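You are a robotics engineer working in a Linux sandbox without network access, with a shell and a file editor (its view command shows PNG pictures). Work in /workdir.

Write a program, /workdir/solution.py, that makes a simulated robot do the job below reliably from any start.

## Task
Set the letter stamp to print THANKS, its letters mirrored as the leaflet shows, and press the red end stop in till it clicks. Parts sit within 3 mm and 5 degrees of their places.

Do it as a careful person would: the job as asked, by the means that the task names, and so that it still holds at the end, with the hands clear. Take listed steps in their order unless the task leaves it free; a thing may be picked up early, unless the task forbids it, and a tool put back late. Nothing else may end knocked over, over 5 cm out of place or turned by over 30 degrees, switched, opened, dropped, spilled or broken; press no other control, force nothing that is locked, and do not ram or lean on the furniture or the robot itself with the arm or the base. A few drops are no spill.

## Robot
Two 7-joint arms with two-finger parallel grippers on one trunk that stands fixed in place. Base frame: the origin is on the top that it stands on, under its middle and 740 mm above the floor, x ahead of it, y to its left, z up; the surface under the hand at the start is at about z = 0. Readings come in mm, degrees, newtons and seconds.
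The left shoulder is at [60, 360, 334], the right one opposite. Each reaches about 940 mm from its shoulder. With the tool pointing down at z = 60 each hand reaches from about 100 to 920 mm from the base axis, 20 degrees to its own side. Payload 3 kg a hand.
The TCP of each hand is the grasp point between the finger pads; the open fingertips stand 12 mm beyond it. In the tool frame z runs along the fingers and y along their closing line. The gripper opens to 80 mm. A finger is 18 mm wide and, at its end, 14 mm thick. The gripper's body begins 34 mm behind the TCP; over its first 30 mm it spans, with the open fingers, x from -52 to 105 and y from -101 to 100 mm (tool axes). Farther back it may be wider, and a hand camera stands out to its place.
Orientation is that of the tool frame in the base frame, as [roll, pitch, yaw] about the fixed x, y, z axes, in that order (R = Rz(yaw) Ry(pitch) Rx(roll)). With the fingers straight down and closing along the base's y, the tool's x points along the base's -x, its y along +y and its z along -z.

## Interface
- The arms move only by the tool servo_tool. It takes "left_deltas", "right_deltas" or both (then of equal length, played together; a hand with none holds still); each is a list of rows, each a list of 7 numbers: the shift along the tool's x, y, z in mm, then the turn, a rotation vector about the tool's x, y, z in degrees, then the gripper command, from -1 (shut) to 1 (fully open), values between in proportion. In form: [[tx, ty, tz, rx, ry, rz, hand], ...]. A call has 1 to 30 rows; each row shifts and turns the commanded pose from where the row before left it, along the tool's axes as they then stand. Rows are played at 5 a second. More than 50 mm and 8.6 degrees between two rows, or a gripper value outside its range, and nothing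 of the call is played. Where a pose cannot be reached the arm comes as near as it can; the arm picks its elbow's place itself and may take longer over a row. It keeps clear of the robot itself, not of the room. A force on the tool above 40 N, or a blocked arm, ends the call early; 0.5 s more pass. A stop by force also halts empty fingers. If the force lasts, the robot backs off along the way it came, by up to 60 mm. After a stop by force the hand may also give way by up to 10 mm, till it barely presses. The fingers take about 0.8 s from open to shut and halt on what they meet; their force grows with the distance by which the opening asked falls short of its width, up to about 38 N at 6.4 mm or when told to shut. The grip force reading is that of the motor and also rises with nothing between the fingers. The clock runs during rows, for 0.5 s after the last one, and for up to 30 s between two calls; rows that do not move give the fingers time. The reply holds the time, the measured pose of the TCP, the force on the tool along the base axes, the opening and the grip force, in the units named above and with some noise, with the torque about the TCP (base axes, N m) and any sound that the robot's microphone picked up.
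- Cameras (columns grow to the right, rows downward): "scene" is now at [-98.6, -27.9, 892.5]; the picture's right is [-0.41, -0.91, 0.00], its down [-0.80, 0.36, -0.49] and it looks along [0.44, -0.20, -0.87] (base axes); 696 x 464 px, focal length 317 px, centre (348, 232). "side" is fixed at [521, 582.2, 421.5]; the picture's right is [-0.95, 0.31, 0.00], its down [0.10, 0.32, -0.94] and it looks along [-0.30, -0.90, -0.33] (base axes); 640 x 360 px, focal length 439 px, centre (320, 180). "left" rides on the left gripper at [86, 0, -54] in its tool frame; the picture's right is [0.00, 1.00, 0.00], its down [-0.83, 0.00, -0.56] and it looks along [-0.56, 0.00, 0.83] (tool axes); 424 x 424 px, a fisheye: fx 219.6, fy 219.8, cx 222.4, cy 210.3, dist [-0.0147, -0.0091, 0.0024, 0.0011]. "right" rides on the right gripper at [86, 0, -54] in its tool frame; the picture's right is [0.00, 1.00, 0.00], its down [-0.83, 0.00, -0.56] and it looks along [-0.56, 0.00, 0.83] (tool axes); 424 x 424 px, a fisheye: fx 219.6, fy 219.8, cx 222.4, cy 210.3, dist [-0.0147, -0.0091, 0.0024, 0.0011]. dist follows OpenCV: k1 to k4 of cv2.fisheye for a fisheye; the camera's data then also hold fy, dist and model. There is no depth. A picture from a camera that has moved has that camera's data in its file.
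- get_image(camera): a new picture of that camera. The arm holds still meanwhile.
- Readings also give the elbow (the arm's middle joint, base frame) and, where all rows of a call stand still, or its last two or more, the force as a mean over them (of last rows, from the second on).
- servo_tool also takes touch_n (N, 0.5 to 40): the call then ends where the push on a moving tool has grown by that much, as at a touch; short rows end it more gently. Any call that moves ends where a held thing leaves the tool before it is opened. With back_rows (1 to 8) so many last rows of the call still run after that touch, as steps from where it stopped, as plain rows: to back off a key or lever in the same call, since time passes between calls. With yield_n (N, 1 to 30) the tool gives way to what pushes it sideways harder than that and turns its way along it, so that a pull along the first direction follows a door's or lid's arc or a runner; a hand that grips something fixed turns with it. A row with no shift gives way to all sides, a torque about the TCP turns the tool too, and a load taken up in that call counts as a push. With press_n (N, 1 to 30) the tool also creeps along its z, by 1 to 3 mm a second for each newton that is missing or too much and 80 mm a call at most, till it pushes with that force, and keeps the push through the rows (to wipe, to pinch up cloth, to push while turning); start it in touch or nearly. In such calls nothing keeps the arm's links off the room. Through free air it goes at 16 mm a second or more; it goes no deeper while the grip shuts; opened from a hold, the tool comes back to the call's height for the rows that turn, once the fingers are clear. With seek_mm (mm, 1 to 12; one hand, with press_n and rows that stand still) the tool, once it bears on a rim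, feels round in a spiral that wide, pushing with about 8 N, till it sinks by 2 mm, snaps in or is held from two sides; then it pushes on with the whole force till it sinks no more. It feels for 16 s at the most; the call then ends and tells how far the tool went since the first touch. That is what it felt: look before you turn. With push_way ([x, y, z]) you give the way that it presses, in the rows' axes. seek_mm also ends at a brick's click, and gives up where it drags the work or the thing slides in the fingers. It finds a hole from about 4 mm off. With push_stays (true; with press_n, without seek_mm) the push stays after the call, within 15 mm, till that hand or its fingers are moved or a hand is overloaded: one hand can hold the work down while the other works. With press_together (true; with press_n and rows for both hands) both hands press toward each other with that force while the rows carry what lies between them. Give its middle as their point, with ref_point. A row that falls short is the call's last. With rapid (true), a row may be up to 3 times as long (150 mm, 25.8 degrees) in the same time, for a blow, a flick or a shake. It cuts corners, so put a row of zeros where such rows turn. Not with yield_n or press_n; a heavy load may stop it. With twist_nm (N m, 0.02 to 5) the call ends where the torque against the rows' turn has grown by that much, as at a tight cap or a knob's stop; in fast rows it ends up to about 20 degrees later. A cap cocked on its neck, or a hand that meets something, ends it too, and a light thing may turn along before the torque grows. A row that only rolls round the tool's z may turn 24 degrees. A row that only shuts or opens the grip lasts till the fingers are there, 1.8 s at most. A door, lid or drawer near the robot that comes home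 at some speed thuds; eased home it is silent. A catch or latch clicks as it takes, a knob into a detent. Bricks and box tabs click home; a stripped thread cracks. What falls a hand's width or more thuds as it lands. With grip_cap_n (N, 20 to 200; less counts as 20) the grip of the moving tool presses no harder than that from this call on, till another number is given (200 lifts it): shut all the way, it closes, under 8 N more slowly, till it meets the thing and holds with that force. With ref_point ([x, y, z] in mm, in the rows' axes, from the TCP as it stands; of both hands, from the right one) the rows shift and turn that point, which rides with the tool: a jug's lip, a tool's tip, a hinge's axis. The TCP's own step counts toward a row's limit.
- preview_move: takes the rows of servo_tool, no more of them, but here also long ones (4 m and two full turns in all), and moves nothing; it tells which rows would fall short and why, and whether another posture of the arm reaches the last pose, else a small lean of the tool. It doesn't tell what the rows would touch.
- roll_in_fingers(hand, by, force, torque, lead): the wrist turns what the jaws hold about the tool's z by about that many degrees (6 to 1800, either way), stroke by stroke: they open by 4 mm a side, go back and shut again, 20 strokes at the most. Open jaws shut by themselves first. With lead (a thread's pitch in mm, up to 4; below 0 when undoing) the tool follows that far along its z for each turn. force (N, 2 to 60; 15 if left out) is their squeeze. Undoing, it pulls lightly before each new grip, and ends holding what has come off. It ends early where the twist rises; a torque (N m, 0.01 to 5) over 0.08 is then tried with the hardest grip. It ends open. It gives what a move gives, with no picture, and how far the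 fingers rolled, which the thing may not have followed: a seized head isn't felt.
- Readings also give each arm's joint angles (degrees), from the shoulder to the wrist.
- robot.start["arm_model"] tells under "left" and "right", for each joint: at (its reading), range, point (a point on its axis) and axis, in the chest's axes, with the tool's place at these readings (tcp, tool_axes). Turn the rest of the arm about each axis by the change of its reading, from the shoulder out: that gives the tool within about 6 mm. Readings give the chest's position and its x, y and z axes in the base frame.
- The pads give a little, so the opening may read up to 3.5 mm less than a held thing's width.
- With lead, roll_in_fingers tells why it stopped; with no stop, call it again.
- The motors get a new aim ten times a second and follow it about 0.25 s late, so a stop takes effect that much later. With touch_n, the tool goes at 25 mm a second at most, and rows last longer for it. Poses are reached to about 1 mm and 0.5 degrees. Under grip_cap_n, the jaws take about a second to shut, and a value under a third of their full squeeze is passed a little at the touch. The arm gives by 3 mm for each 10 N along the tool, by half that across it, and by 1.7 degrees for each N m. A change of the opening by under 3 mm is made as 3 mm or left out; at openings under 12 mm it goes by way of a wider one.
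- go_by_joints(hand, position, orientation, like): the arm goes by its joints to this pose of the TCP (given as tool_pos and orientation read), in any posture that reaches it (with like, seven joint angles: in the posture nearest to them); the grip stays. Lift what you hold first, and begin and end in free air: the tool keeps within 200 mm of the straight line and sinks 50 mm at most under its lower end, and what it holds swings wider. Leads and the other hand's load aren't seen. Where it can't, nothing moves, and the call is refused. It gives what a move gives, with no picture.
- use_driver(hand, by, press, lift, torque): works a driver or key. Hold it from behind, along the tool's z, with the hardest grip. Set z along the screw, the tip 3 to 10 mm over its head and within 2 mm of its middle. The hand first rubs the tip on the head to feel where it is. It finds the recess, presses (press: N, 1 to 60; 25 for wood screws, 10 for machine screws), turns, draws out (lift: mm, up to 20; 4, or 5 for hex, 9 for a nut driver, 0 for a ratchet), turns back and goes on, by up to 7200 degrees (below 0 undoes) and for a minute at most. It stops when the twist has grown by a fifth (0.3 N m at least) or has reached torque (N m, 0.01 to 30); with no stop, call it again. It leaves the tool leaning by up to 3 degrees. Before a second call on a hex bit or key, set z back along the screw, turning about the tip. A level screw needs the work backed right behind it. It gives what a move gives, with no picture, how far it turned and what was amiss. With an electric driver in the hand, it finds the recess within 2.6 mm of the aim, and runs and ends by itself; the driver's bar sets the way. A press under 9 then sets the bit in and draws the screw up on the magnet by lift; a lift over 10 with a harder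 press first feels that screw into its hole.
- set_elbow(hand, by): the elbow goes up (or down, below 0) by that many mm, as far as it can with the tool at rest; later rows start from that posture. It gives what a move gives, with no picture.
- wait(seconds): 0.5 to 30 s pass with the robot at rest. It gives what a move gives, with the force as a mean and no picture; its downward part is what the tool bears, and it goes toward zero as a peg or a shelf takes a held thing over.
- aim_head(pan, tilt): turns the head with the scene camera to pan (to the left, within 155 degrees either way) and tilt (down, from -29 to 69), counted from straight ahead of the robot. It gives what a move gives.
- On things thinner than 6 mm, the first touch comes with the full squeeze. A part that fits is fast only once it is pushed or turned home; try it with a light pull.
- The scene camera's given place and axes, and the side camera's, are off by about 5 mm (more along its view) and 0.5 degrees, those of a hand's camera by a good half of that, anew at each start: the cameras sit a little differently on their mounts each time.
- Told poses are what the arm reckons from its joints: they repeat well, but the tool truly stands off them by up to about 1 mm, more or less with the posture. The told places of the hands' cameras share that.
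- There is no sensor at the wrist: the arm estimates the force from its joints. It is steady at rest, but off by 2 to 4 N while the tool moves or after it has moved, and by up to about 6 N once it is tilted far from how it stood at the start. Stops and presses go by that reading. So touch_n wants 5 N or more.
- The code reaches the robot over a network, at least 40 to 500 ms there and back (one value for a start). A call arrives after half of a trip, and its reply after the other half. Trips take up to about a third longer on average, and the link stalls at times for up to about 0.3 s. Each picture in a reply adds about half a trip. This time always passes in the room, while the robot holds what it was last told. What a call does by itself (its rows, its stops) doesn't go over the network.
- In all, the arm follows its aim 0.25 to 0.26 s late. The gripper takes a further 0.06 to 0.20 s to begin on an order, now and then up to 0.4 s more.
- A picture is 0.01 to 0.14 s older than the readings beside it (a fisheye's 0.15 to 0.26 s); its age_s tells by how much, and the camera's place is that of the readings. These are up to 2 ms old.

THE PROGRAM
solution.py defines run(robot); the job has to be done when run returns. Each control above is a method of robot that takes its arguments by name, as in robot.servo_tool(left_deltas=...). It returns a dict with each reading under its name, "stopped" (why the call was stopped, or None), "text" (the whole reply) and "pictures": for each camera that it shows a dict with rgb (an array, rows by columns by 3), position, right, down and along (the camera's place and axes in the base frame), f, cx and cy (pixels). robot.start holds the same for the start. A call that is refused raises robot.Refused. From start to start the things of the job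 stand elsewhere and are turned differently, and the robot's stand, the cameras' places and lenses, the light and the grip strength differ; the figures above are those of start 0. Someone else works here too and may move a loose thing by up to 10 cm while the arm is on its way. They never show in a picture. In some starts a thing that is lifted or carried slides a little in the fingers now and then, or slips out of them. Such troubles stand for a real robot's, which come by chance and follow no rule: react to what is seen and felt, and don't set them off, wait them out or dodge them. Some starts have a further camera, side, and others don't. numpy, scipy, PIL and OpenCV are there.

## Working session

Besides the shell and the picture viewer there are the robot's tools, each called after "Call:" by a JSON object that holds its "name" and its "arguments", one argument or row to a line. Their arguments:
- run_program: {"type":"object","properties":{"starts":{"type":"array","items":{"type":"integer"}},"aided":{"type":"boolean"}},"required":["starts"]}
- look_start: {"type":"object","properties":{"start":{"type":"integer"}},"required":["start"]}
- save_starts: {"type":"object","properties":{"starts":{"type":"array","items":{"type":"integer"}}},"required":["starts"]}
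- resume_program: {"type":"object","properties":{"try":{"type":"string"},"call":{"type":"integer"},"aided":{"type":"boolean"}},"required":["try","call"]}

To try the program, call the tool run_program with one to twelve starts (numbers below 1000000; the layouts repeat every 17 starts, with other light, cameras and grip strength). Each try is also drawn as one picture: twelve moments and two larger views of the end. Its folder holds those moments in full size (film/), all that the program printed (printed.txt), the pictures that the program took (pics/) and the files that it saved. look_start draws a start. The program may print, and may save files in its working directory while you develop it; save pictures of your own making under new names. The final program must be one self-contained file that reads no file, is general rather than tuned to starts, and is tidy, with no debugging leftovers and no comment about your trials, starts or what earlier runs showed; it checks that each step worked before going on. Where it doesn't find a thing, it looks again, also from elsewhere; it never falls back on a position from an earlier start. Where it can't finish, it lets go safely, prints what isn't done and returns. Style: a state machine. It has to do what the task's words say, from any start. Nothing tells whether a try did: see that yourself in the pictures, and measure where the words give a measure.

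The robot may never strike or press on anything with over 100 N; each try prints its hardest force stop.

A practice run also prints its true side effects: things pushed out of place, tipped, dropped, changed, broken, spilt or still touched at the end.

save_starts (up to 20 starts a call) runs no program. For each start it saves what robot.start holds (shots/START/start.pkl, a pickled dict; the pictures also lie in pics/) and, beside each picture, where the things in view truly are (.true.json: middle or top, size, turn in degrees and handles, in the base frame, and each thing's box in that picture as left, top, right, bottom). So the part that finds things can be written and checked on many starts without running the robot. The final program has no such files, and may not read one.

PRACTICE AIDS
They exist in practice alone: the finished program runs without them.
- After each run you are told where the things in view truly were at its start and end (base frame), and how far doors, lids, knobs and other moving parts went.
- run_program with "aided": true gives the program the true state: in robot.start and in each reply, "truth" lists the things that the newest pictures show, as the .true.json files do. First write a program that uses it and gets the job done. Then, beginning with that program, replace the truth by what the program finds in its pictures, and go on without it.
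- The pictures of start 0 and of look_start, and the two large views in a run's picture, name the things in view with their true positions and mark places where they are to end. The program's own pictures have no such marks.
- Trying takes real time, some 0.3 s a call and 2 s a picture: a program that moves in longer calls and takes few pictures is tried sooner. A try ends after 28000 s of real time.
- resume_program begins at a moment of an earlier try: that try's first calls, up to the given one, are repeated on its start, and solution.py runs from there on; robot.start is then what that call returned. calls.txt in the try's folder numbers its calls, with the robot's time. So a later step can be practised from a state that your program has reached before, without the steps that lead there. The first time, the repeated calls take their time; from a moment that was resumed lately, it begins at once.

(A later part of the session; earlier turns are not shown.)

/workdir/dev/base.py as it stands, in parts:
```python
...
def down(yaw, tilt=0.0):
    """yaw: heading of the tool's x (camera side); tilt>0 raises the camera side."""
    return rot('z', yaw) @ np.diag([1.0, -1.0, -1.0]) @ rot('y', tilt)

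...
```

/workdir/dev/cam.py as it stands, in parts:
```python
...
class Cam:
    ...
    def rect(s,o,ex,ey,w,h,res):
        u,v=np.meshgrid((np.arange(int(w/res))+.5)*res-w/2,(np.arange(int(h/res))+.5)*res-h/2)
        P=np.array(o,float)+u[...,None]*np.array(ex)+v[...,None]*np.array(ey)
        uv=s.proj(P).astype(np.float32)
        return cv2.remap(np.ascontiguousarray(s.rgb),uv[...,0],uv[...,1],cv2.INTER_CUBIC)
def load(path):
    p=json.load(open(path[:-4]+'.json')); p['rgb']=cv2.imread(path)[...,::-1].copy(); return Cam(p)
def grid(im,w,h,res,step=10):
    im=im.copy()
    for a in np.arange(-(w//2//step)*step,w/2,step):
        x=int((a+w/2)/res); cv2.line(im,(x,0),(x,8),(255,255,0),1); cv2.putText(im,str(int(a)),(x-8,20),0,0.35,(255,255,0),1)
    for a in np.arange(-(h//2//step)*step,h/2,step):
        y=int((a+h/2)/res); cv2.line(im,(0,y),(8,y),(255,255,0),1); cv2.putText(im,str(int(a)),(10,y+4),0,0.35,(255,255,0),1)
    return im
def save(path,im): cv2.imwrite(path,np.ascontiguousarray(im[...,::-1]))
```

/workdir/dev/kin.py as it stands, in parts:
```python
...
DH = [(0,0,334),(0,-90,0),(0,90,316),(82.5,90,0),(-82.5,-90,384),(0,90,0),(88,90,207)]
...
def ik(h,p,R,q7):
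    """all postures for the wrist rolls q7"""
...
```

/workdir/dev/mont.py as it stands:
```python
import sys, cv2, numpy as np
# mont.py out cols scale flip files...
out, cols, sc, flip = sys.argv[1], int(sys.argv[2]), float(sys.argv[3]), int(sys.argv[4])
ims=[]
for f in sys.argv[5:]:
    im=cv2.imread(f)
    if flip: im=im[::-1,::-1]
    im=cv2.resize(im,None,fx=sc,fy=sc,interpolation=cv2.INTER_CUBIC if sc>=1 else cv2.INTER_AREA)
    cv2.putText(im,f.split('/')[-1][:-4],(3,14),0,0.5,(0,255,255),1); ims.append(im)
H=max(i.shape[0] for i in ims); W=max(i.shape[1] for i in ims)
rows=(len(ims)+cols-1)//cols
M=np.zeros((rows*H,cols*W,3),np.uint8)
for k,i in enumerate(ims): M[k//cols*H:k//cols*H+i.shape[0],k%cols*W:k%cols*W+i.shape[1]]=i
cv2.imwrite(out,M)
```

```bash
cd /workdir; cat $(ls -d runs/*|tail -1)/printed.txt | cut -c1-330
```

```text
GJ right dt 2.7 dq 68.0 err [-0.32 -0.1  -0.1 ] [-0.19  0.3   0.03] qerr [-0.3  0.2  0.2 -0.2  0.   0.3 -0.2] | head pan, tilt: [-24.5, 60.8]
GJ left dt 2.6 dq 76.0 err [ 0.  -0.2  0.3] [ 0.09 -0.11 -0.  ] qerr [ 0.23 -0.14 -0.21 -0.02 -0.04 -0.02  0.  ] | head pan, tilt: [-24.5, 60.8]
REL [0, 0, 0] {} t 6.1 moved [0.1 0.  0.2] at [ 400.1 -137.2  200.5] rot [-0.1   0.01  0.1 ] F [1.2, -1.0, 1.2] gap 80.0 0.0 | []
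REL [0, 0, 0] {} t 6.9 moved [ 0.   0.1 -0.1] at [ 400.1 -137.1  200.4] rot [ 0.1  -0.01 -0.  ] F [1.3, -1.0, 1.1] gap 80.0 0.0 | []
REL [0.3, 0, 0] {} t 7.6 moved [ 0.  -0.1  0. ] at [ 400.1 -137.2  200.4] rot [-0.1   0.01  0.  ] F [1.3, -1.1, 1.1] gap 80.0 0.0 | []
REL [0.3, 0, 0] {} t 8.4 moved [0.  0.1 0. ] at [ 400.1 -137.1  200.4] rot [ 0.1  -0.01 -0.  ] F [1.3, -1.0, 1.1] gap 80.0 0.1 | []
REL [0.3, 0, 0] {} t 9.2 moved [ 1.  -0.6 -0.2] at [ 401.1 -137.7  200.2] rot [0. 0. 0.] F [1.0, -0.3, 1.2] gap 80.0 0.0 | []
REL [0, 0.5, 0] {} t 9.9 moved [0.4 1.3 0.1] at [ 401.5 -136.4  200.3] rot [-0.1   0.01  0.  ] F [0.3, -0.8, 0.6] gap 80.0 0.0 | []
REL [0, -0.5, 0] {} t 10.7 moved [ 0.   0.  -0.1] at [ 401.5 -136.4  200.2] rot [ 0.1  -0.01 -0.  ] F [0.3, -0.8, 0.6] gap 80.0 0.1 | []
REL [0, 0, -1] {} t 11.4 moved [-0.6 -1.2 -1.1] at [ 400.9 -137.6  199.1] rot [0. 0. 0.] F [0.2, -0.8, 1.0] gap 80.0 0.1 | []
REL [-1, 0, 0] {} t 12.2 moved [-0.7  0.3  0. ] at [ 400.2 -137.3  199.1] rot [-0.1   0.01  0.  ] F [0.2, -0.9, 1.1] gap 80.0 0.0 | []
REL [2, 0, 0] {} t 12.9 moved [1.9 0.5 0.2] at [ 402.1 -136.8  199.3] rot [ 0.1  -0.01 -0.  ] F [0.3, 0.1, 1.0] gap 80.0 0.0 | []
REL [0, 0, 0] {} t 15.1 moved [-0.1  0.  -0.1] at [ 402.  -136.8  199.2] rot [0. 0. 0.] F [0.3, 0.0, 1.0] gap 40.0 0.1 | []
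GJ left dt 1.1 dq 13.0 err [0.  0.1 0. ] [-0.18  0.22  0.1 ] qerr [-0.03  0.03 -0.05  0.02  0.34 -0.09 -0.2 ] | head pan, tilt: [-24.5, 60.8]
left t 17.7 to [ 427 -137   55] err [ 0.4  0.  -0.1] [ 0.27 -0.33 -0.  ] F [0.4, -0.4, 0.8] q [23.2, 41.9, 31.1, 109.3, -34.5, 38.3, -20.3] gap 40.0 []
STOP stopped in row 3 (left hand): the force on the tool passed its limit at 62 N (the readings are from after the stop); the commanded pose is now the measured one
left t 18.9 to [ 427 -137   26] err [-0.5 -0.3 15.3] [ 0.21  0.08 -0.1 ] F [-0.3, -1.6, 1.1] q [23.8, 43.6, 30.3, 108.7, -35.1, 37.5, -20.1] gap 40.0 []
REL [0, 0, 0] {} t 20.3 moved [0.  0.2 1. ] at [ 426.5 -137.1   42.3] rot [ 0.09 -0.11 -0.  ] F [-0.4, -1.2, 0.9] gap 0.0 29.3 | []
REL [0, 0, 95] {} t 21.8 moved [-0.1  0.2 94.7] at [ 426.4 -136.9  137. ] rot [-0.1   0.01 -0.  ] F [-0.1, -0.6, 0.8] gap 0.0 29.7 | []
GJ left dt 1.2 dq 16.0 err [-0.2  0.4 -0.1] [ 0.2 -0.1 -0. ] qerr [ 0.37 -0.1  -0.29  0.01  0.07  0.21  0.1 ] | stops so far: 1, the hardest at 62 N
REL [  0.2  -0.4 -13.9] {} t 24.2 moved [  0.   -0.8 -13.7] at [ 324.8 -187.7  106.2] rot [ 0.   0.1 -0.1] F [1.0, -0.7, 1.1] gap 0.0 28.7 | []
REL [0, 0, -22] {'touch_n': 6} t 27.2 moved [  0.1  -0.1 -20. ] at [ 324.9 -187.8   86.2] rot [0. 0. 0.] F [-0.5, -1.4, 1.0] gap 0.0 29.4 | ["stopped in row 11 (left hand): the force on the tool changed by as much as was asked; the commanded pose now lies on the row's line, as far along as the tool got"]
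REL [0, 0, 0] {} t 28.6 moved [ 0.1 -0.1  0.3] at [ 325.  -187.9   86.5] rot [0. 0. 0.] F [-0.3, -1.5, 1.2] gap 0.0 29.5 | []
REL [0, 0, 1] {} t 29.3 moved [ 0.1 -0.3  0.7] at [ 325.1 -188.2   87.2] rot [0. 0. 0.] F [-0.1, -1.1, 0.6] gap 0.0 29.6 | []
REL [0, -4, 0] {} t 31.1 moved [ 0.1 -3.6  0.1] at [ 325.2 -191.8   87.3] rot [0. 0. 0.] F [0.8, -0.4, -0.1] gap 0.0 29.3 | []
REL [0, 0, 0] {} t 32.5 moved [0.6 0.1 0.6] at [ 325.8 -191.7   87.9] rot [0. 0. 0.] F [1.5, -0.9, 2.1] gap 40.0 0.0 | []
REL [0, 0, 35] {} t 33.5 moved [-1.3  0.3 34.5] at [ 324.5 -191.4  122.4] rot [0. 0. 0.] F [-0.3, -1.0, -0.1] gap 40.0 0.0 | []
GJ left dt 1.8 dq 42.0 err [-0.1 -0.3 -0.3] [ 0.02 -0.14 -0.  ] qerr [ 0.07 -0.04 -0.06 -0.04 -0.03  0.01  0.1 ] | stops so far: 1, the hardest at 62 N
left t 36.7 to [ 414 -225   55] err [-0.8 -0.1  0.1] [ 0.08 -0.06  0.  ] F [1.0, -1.8, 0.6] q [34.6, 49.9, 28.2, 92.8, -30.7, 45.3, -49.7] gap 40.0 []
left t 38.2 to [ 414 -225   26] err [ 0.  -0.7 11.9] [ 0.47  2.51 -0.52] F [-4.9, 7.3, 24.7] q [34.2, 53.0, 28.8, 90.3, -29.5, 46.5, -52.0] gap 40.0 []
REL [0, 0, 0] {} t 39.4 moved [ 0.1 -0.1  0.2] at [ 414.1 -225.8   38.1] rot [-0.12 -0.16  0.  ] F [-3.6, 4.9, 25.1] gap 24.6 38.3 | []
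REL [0, 0, 95] {} t 40.9 moved [-2.5  2.5 82.7] at [ 411.6 -223.3  120.8] rot [-0.52 -2.23  0.52] F [-0.8, -1.6, 0.5] gap 24.6 38.2 | []
GJ left dt 1.7 dq 36.0 err [-0.2 -0.5  0.3] [ 0.1 -0.1  0.1] qerr [ 0.25 -0.02 -0.11 -0.11 -0.03  0.19  0.2 ] | stops so far: 1, the hardest at 62 N
REL [  0.2   0.5 -14.3] {} t 43.8 moved [ -0.4   0.7 -14.9] at [ 324.4 -161.6  105.4] rot [ 0.1  0.  -0.1] F [-0.8, -1.5, 0.4] gap 25.0 37.7 | []
REL [0, 0, -22] {'touch_n': 6} t 45.1 moved [ 0.3  0.  -3. ] at [ 324.7 -161.6  102.4] rot [0. 0. 0.] F [-0.6, -1.3, 0.7] gap 25.0 37.8 | ["stopped in row 3 (left hand): the force on the tool changed by as much as was asked; the commanded pose now lies on the row's line, as far along as the tool got"]
REL [0, 0, 0] {} t 46.4 moved [0. 0. 0.] at [ 324.7 -161.6  102.4] rot [0. 0. 0.] F [-0.3, -1.4, 0.5] gap 25.0 37.8 | []
REL [0, 0, 1] {} t 47.2 moved [-0.1 -0.2  0.7] at [ 324.6 -161.8  103.1] rot [0.  0.2 0. ] F [-2.6, -0.9, -0.1] gap 25.0 37.9 | []
REL [0, -4, 0] {} t 49.0 moved [ 0.2 -3.6  0.3] at [ 324.8 -165.4  103.4] rot [ 0.  -0.1 -0. ] F [-2.3, 0.2, 1.2] gap 25.0 38.5 | []
REL [0, 0, 0] {} t 50.4 moved [0.2 0.  0. ] at [ 325.  -165.4  103.4] rot [0. 0. 0.] F [-0.4, -0.4, 1.4] gap 39.7 0.0 | []
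REL [0, 0, 35] {} t 51.3 moved [ 0.   0.7 35.3] at [ 325.  -164.7  138.7] rot [-0.2  0.  -0. ] F [-1.0, -1.1, -0.5] gap 39.7 0.2 | []
GJ left dt 5.0 dq 177.0 err [-0.2 -0.2  0.1] [ 0.22 -0.04  0.08] qerr [-2.44  0.67  2.43 -0.22 -1.45  0.66  1.2 ] | stops so far: 1, the hardest at 62 N
left t 58.0 to [396.1  46.4  45. ] err [ 0.   0.  -0.1] [-0.26 -0.17  0.08] F [-0.5, -1.4, 0.7] q [9.4, 26.5, 31.0, 136.3, -35.7, 34.0, -184.1] gap 39.7 []
left t 59.4 to [396.1  46.4  15. ] err [-0.1  0.3  0.1] [-0.17  0.26 -0.35] F [0.3, -1.3, 0.3] q [11.7, 31.3, 27.8, 134.3, -39.9, 32.1, -181.6] gap 39.7 []
REL [0, 0, 0] {} t 60.5 moved [0. 0. 0.] at [396.   46.7  15.1] rot [0. 0. 0.] F [0.3, -1.3, 0.4] gap 25.3 37.3 | []
REL [0, 0, 120] {} t 61.9 moved [ -0.7  -0.1 120.3] at [395.3  46.6 135.4] rot [0. 0. 0.] F [-0.4, -1.7, 1.4] gap 25.3 37.6 | []
GJ left dt 6.7 dq 172.0 err [-0.2 -0.3  0.1] [-0.2   0.14 -0.31] qerr [-0.68 -0.29  1.28  0.29 -0.8  -0.08  0.4 ] | stops so far: 1, the hardest at 62 N
REL [  0.2   0.3 -27.1] {} t 69.9 moved [ 0.6 -0.9 -2.3] at [325.4 -98.  132.8] rot [-3.3  -0.19 -0.28] F [1.0, -2.8, 5.3] gap 25.3 38.4 | ['stopped in row 3 (left hand): the force on the tool passed its limit at 64 N (the readings are from after the stop); the commanded pose is now the measured one']
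REL [0, 0, -25] {'touch_n': 6} t 71.0 moved [ 0.3  0.8 -1.8] at [325.7 -97.2 131. ] rot [0.3  0.04 0.19] F [-0.5, -2.3, 3.8] gap 25.3 37.8 | ["stopped in row 2 (left hand): the force on the tool changed by as much as was asked; the commanded pose now lies on the row's line, as far along as the tool got"]
REL [0, 0, 0] {} t 72.3 moved [-0.1  0.   0.1] at [325.6 -97.2 131.1] rot [ 0.1 -0.  -0. ] F [-0.5, -2.3, 3.3] gap 25.3 38.0 | []
REL [0, 0, 0] {} t 73.5 moved [0.1 0.  0. ] at [325.7 -97.2 131.1] rot [-0.1  0.   0. ] F [-0.4, -2.4, 2.5] gap 40.3 0.1 | ['heard: thud']
REL [0, 20, 35] {} t 74.8 moved [ 0.  20.3 35. ] at [325.7 -76.9 166.1] rot [ 0.    0.02 -0.  ] F [0.4, -2.5, 2.0] gap 40.3 0.1 | []
GJ left dt 3.0 dq 92.0 err [ 0.1 -0.3  0. ] [-0.1 -0.1 -0.1] qerr [-1.57  0.02  1.57  0.01 -0.77 -0.17  0.4 ] | stops so far: 2, the hardest at 64 N
REL [0, 0, 0] {} t 79.0 moved [ 0.  -0.1  0. ] at [ 325.1 -101.4  135. ] rot [0. 0. 0.] F [-0.8, -1.7, -0.3] gap 0.0 28.1 | []
REL [0, 0, -40] {'touch_n': 5} t 82.2 moved [  0.1   0.4 -40.1] at [ 325.2 -101.    94.9] rot [0. 0. 0.] F [0.6, -1.4, 1.6] gap 0.0 27.9 | []
REL [0, 0, -1] {} t 83.5 moved [ 0.1 -0.2 -0.9] at [ 325.3 -101.2   94. ] rot [0. 0. 0.] F [0.2, -1.3, 0.9] gap 0.0 27.8 | []
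REL [0, 0, -1] {} t 84.6 moved [ 0.   0.  -1.1] at [ 325.3 -101.2   92.9] rot [0. 0. 0.] F [0.3, -1.5, 0.9] gap 0.0 27.9 | []
REL [0, 0, -1] {} t 85.8 moved [ 0.  0. -1.] at [ 325.3 -101.2   91.9] rot [0. 0. 0.] F [0.3, -0.9, 1.0] gap 0.0 27.8 | []
REL [0, 0, -1] {} t 86.9 moved [ 0.1  0.2 -0.9] at [ 325.4 -101.    91. ] rot [0. 0. 0.] F [1.3, -1.0, 0.7] gap 0.0 28.3 | []
REL [0, 0, -1] {} t 88.1 moved [ 0.   0.  -1.1] at [ 325.4 -101.    89.9] rot [0. 0. 0.] F [0.9, -1.3, 0.7] gap 0.0 28.2 | []
REL [0, 0, -1] {} t 89.2 moved [-0.1  0.  -1.2] at [ 325.3 -101.    88.7] rot [0. 0. 0.] F [1.3, -1.3, 0.4] gap 0.0 27.6 | []
REL [0, 0, -1] {} t 90.4 moved [-0.1 -0.1 -0.9] at [ 325.2 -101.1   87.8] rot [0. 0. 0.] F [0.8, -1.0, 0.1] gap 0.0 27.8 | []
REL [0, 0, -1] {} t 91.6 moved [ 0.  -0.1 -0.3] at [ 325.2 -101.2   87.5] rot [ 0.   0.1 -0. ] F [0.9, -1.4, 1.8] gap 0.0 27.8 | []
REL [0, 0, -1] {} t 92.7 moved [0. 0. 0.] at [ 325.2 -101.2   87.5] rot [ 0.1 -0.   0. ] F [0.0, 0.1, 5.2] gap 0.0 28.0 | []
REL [0, 0, -1] {} t 93.9 moved [0. 0. 0.] at [ 325.2 -101.2   87.5] rot [0. 0. 0.] F [-0.7, 0.9, 7.6] gap 0.0 28.5 | []
REL [0, 0, -1] {} t 95.0 moved [ 0.   0.  -0.1] at [ 325.2 -101.2   87.4] rot [0. 0. 0.] F [-1.1, 1.8, 10.1] gap 0.0 27.9 | []
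REL [0, 0, -1] {} t 96.2 moved [0. 0. 0.] at [ 325.2 -101.2   87.4] rot [0. 0. 0.] F [-1.6, 2.6, 12.3] gap 0.0 28.1 | []
REL [0, 0, 40] {} t 97.7 moved [ 0.   0.9 35.2] at [ 325.2 -100.3  122.6] rot [-0.1 -0.1  0. ] F [0.4, -1.2, 0.5] gap 0.0 28.0 | []
REL [0, 0, 0] {} t 99.2 moved [-0.4 -0.9  0. ] at [ 324.8 -101.2  122.6] rot [0. 0. 0.] F [1.1, -0.9, 0.9] gap 80.0 0.1 | []
GJ left dt 2.9 dq 83.0 err [ 0.5  0.3 -0.1] [-0.2  0.  -0.1] qerr [-0.05 -0.05  0.02  0.15  0.2  -0.19 -0.3 ] | stops so far: 2, the hardest at 64 N
```

```bash
cd /workdir; P=runs/004_start0/pics; ls $P/*.png | xargs -n1 basename | tr '\n' ' '; S=($(ls $P/*_side.png)); python3 dev/mont.py v/a.png 2 1.0 0 ${S[2]} ${S[3]} ${S[4]} ${S[5]} $(ls $P/*_scene.png | tail -2)
```

```text
000_left.png 000_right.png 000_scene.png 000_side.png 002_scene.png 004_left.png 019_left.png 021_left.png 023_left.png 026_left.png 028_left.png 030_left.png 032_left.png 035_left.png 036_side.png 040_left.png 044_left.png 046_left.png 048_left.png 051_left.png 053_left.png 055_left.png 057_left.png 060_left.png 062_left.png 063_side.png 068_left.png 071_left.png 074_left.png 076_left.png 078_left.png 079_side.png 081_left.png 084_left.png 087_left.png 088_side.png 090_left.png 092_left.png 093_side.png 094_scene.png 097_left.png 099_left.png 102_left.png 105_left.png 106_side.png 122_left.png 123_side.png 126_left.png 127_side.png 130_left.png 
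```

View /workdir/v/a.png

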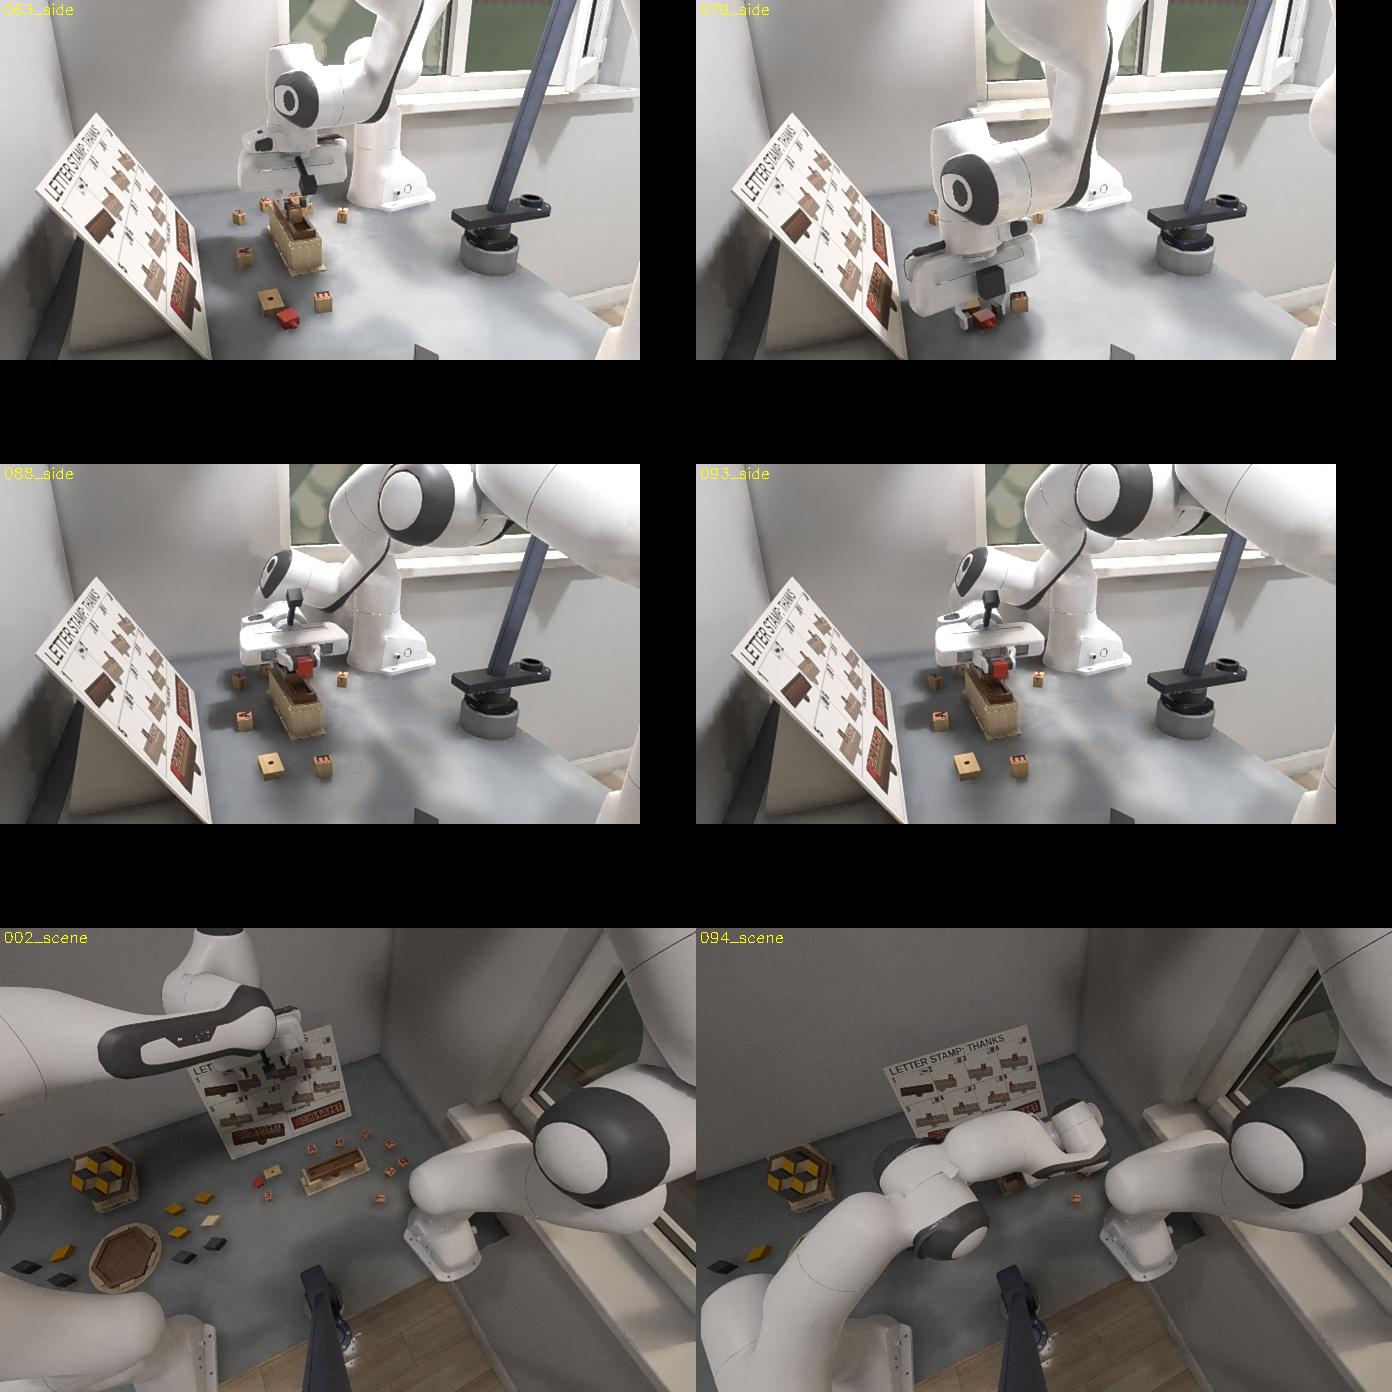

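```bash
cd /workdir; python3 -c "
import sys; sys.path.insert(0,'dev')
from cam import *
P='runs/003_start0/pics/'
a=grid(load(P+'042_right.png').rect([325,-60,300],[-1,0,0],[0,0,-1],260,260,0.4),260,260,0.4,20)
b=grid(load(P+'037_right.png').rect([325,-60,300],[-1,0,0],[0,0,-1],260,260,0.4),260,260,0.4,20)
P='runs/004_start0/pics/'
c=np.hstack([cv2.resize(load(P+n+'_left.png').rgb[::-1,::-1][60:260,100:300],(650,650),interpolation=cv2.INTER_CUBIC) for n in ['060','090']])
save('v/a.png',np.vstack([np.hstack([a,b]),c]))
"
```

```text
(no output)
```

View /workdir/v/a.png

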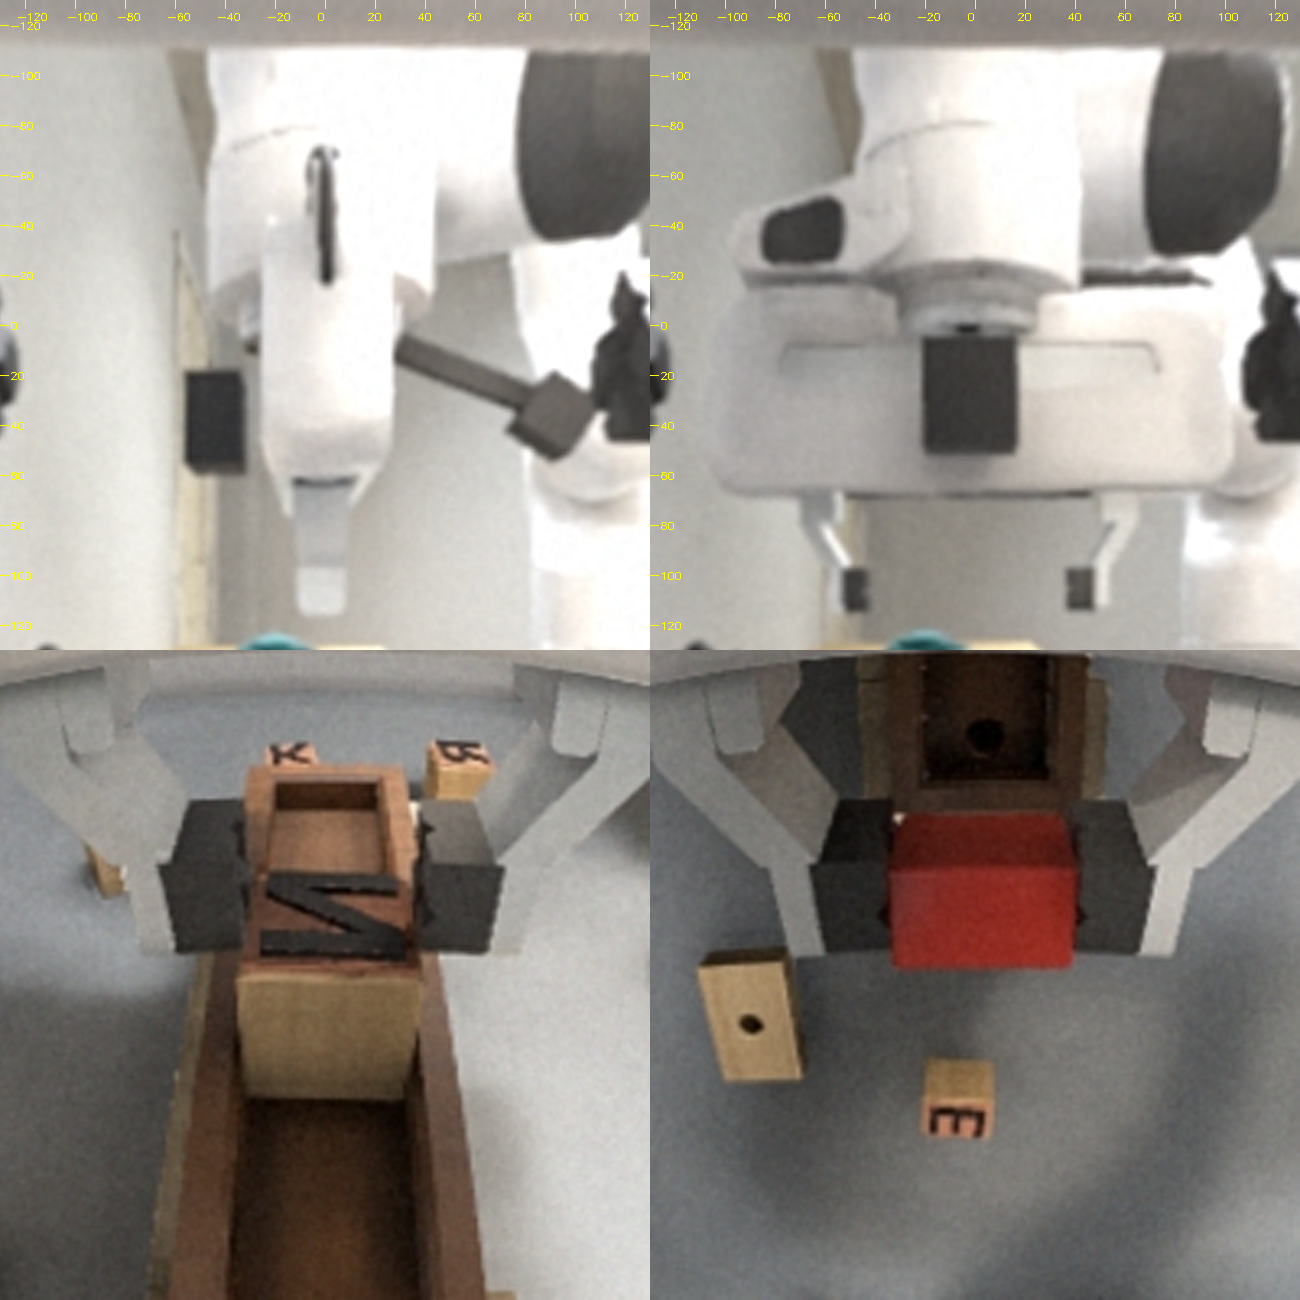

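```bash
cd /workdir
python3 -c "
import sys; sys.path.insert(0,'dev')
from cam import *
rows=[]
for s in range(6):
    r=[]
    for h in ['left','right']:
        im=load(f'shots/{s}/pics/000_{h}.png').rgb
        r+= [cv2.resize(im[255:330,a:a+85],None,fx=4,fy=3,interpolation=cv2.INTER_CUBIC) for a in (80,280)]
    rows.append(np.hstack(r))
save('v/a.png',np.vstack(rows))
"
```

```text
(no output)
```

View /workdir/v/a.png

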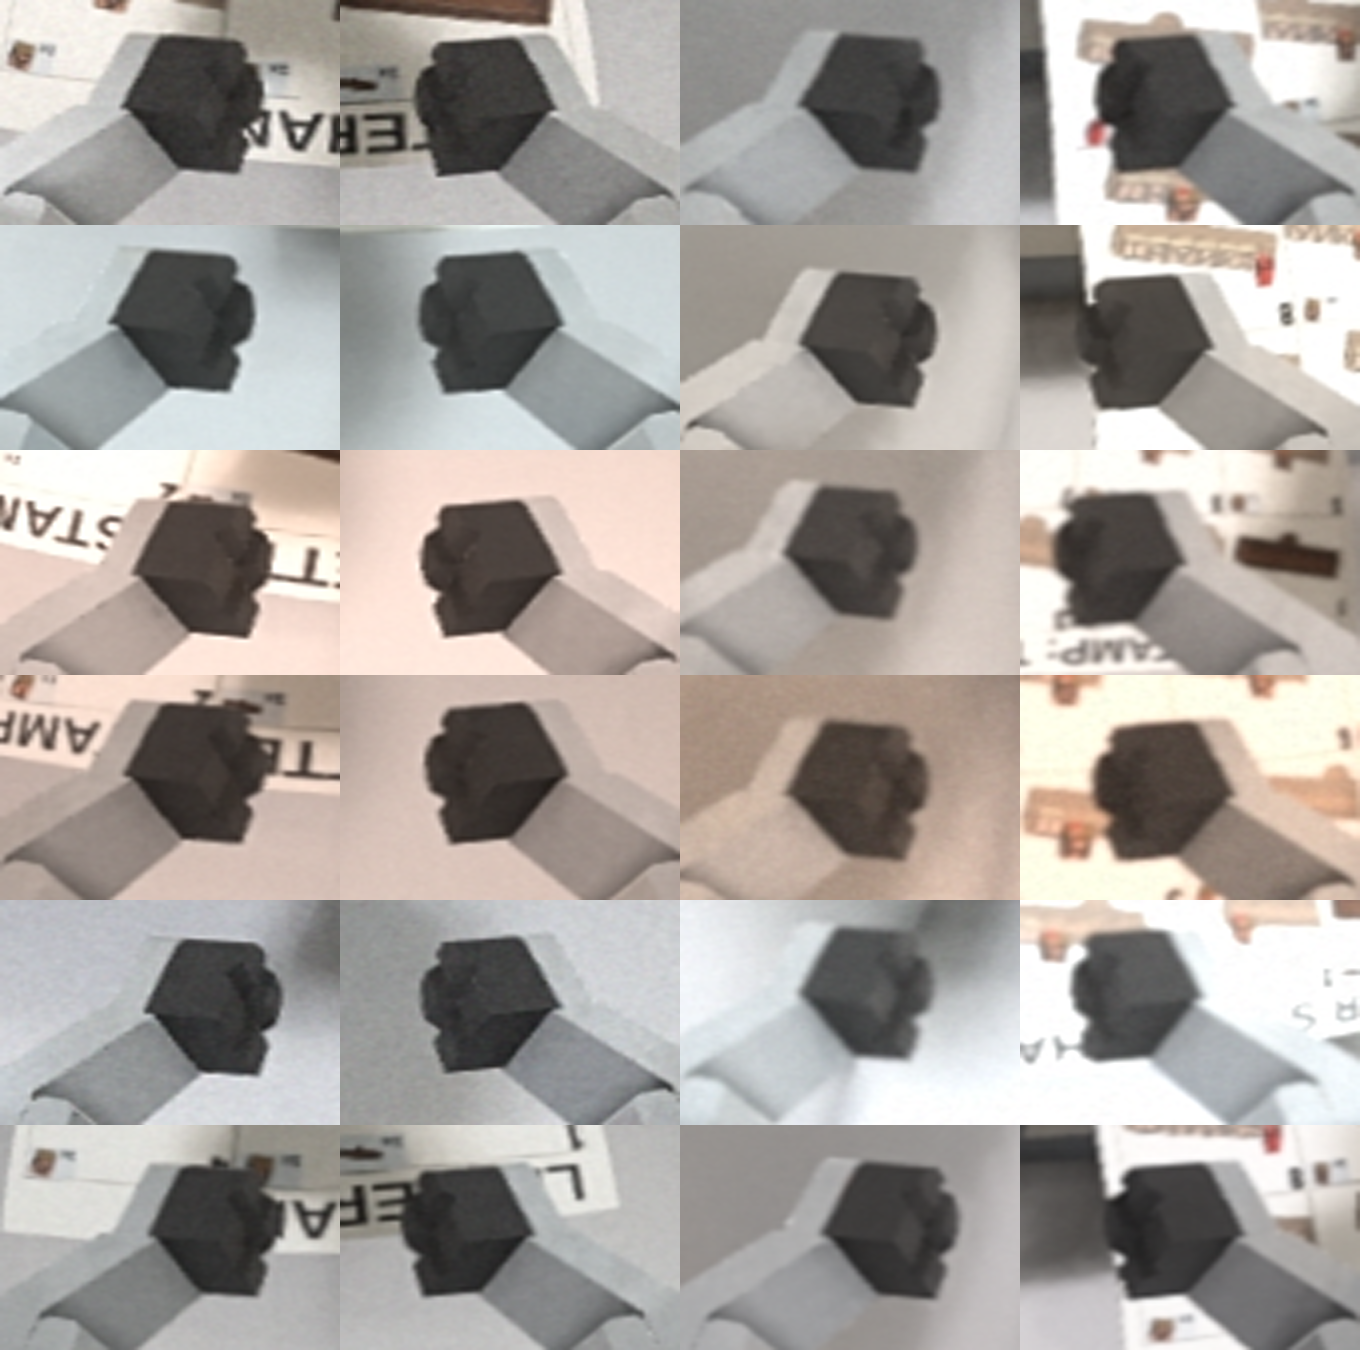

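```bash
cd /workdir; python3 -c "
import sys; sys.path.insert(0,'dev')
from cam import *
a=grid(load('shots/0/pics/000_side.png').rect([0,0,200],[1,0,0],[0,0,-1],300,500,0.8),300,500,0.8,50)
b=grid(load('shots/5/pics/000_side.png').rect([0,0,200],[1,0,0],[0,0,-1],300,500,0.8),300,500,0.8,50)
n=np.array([193,0,265.]); n/=np.linalg.norm(n)
c=grid(load('shots/0/pics/000_left.png').rect([605,-103,133],[0,-1,0],-n,500,400,0.8),500,400,0.8,50)
c=np.vstack([c,np.zeros((125,625,3),np.uint8)])
P='runs/003_start0/pics/'
d=grid(load('shots/1/pics/000_side.png').rect([275-27,-222,40],[0,-1,0],[0,0,-1],275,120,0.4),275,120,0.4,20)
e=grid(load(P+'029_left.png').rect([325,-172+92,40],[1,0,0],[0,0,-1],137.6,60*2,0.2),137.6,120,0.2,10)
f=grid(load(P+'009_left.png').rect([325,-172,62],[0,-1,0],[-1,0,0],275,120,0.4),275,120,0.4,20)
save('v/a.png',np.vstack([np.hstack([a,b,c]),np.hstack([np.vstack([d,f]),e])[:,:1375]]))
"
```

```text
Traceback (most recent call last):
  File "<string>", line 13, in <module>
    save('v/a.png',np.vstack([np.hstack([a,b,c]),np.hstack([np.vstack([d,f]),e])[:,:1375]]))
                   ~~~~~~~~~^^^^^^^^^^^^^^^^^^^^^^^^^^^^^^^^^^^^^^^^^^^^^^^^^^^^^^^^^^^^^^^
ValueError: all the input array dimensions except for the concatenation axis must match exactly, but along dimension 1, the array at index 0 has size 1375 and the array at index 1 has size 1374
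```

View /workdir/v/a.png

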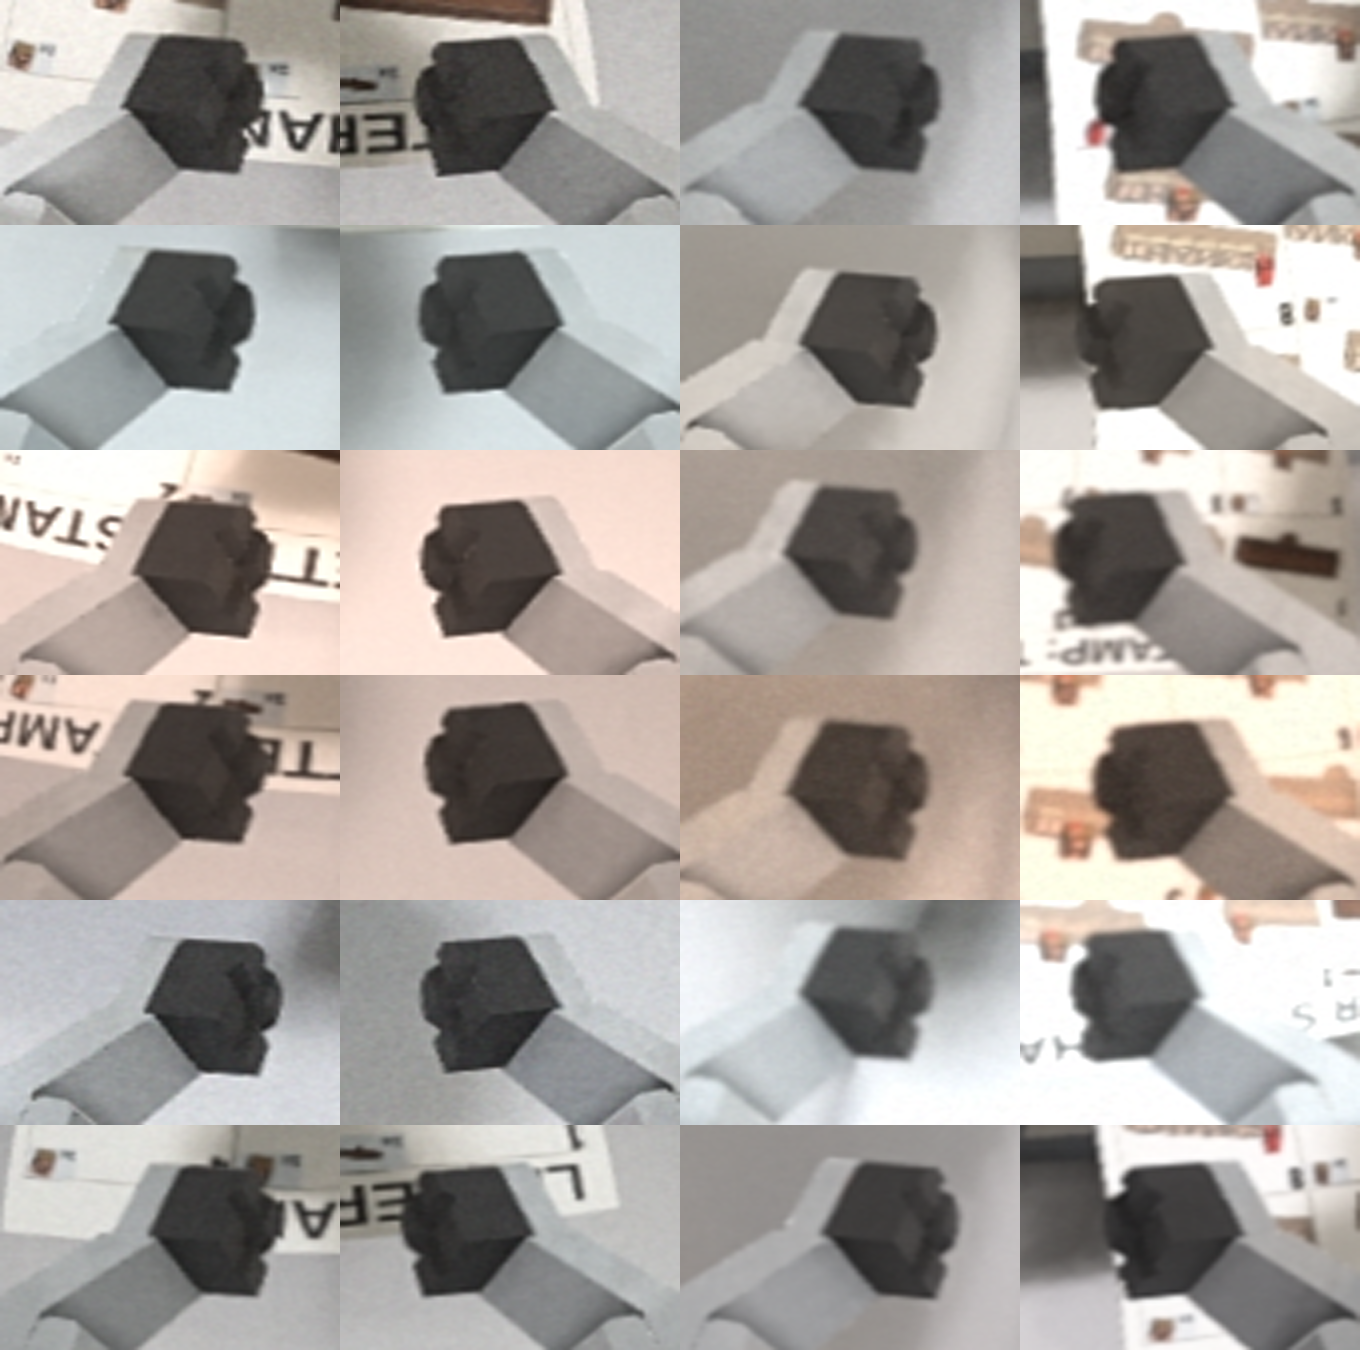

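```bash
cd /workdir; cat >> dev/cam.py <<'EOF'
def tile(rows):
    R=[]
    for r in rows:
        H=max(i.shape[0] for i in r); R.append(np.hstack([np.pad(i,((0,H-i.shape[0]),(0,0),(0,0))) for i in r]))
    W=max(i.shape[1] for i in R); return np.vstack([np.pad(i,((0,0),(0,W-i.shape[1]),(0,0))) for i in R])
EOF
python3 -c "
import sys; sys.path.insert(0,'dev')
from cam import *
a=grid(load('shots/0/pics/000_side.png').rect([0,0,200],[1,0,0],[0,0,-1],300,500,1),300,500,1,50)
b=grid(load('shots/5/pics/000_side.png').rect([0,0,200],[1,0,0],[0,0,-1],300,500,1),300,500,1,50)
n=np.array([193,0,265.]); n/=np.linalg.norm(n)
c=grid(load('shots/0/pics/000_left.png').rect([605,-103,133],[0,-1,0],-n,500,400,0.8),500,400,0.8,50)
P='runs/003_start0/pics/'
d=grid(load('shots/1/pics/000_side.png').rect([275-27,-222,40],[0,-1,0],[0,0,-1],275,120,0.4),275,120,0.4,20)
e=grid(load(P+'029_left.png').rect([325,-172+92,40],[1,0,0],[0,0,-1],100,120,0.2),100,120,0.2,10)
f=grid(load(P+'009_left.png').rect([325,-172,62],[0,-1,0],[-1,0,0],275,120,0.4),275,120,0.4,20)
save('v/a.png',tile([[a,b,c],[np.vstack([d,f]),e]]))
"
```

```text
(no output)
```

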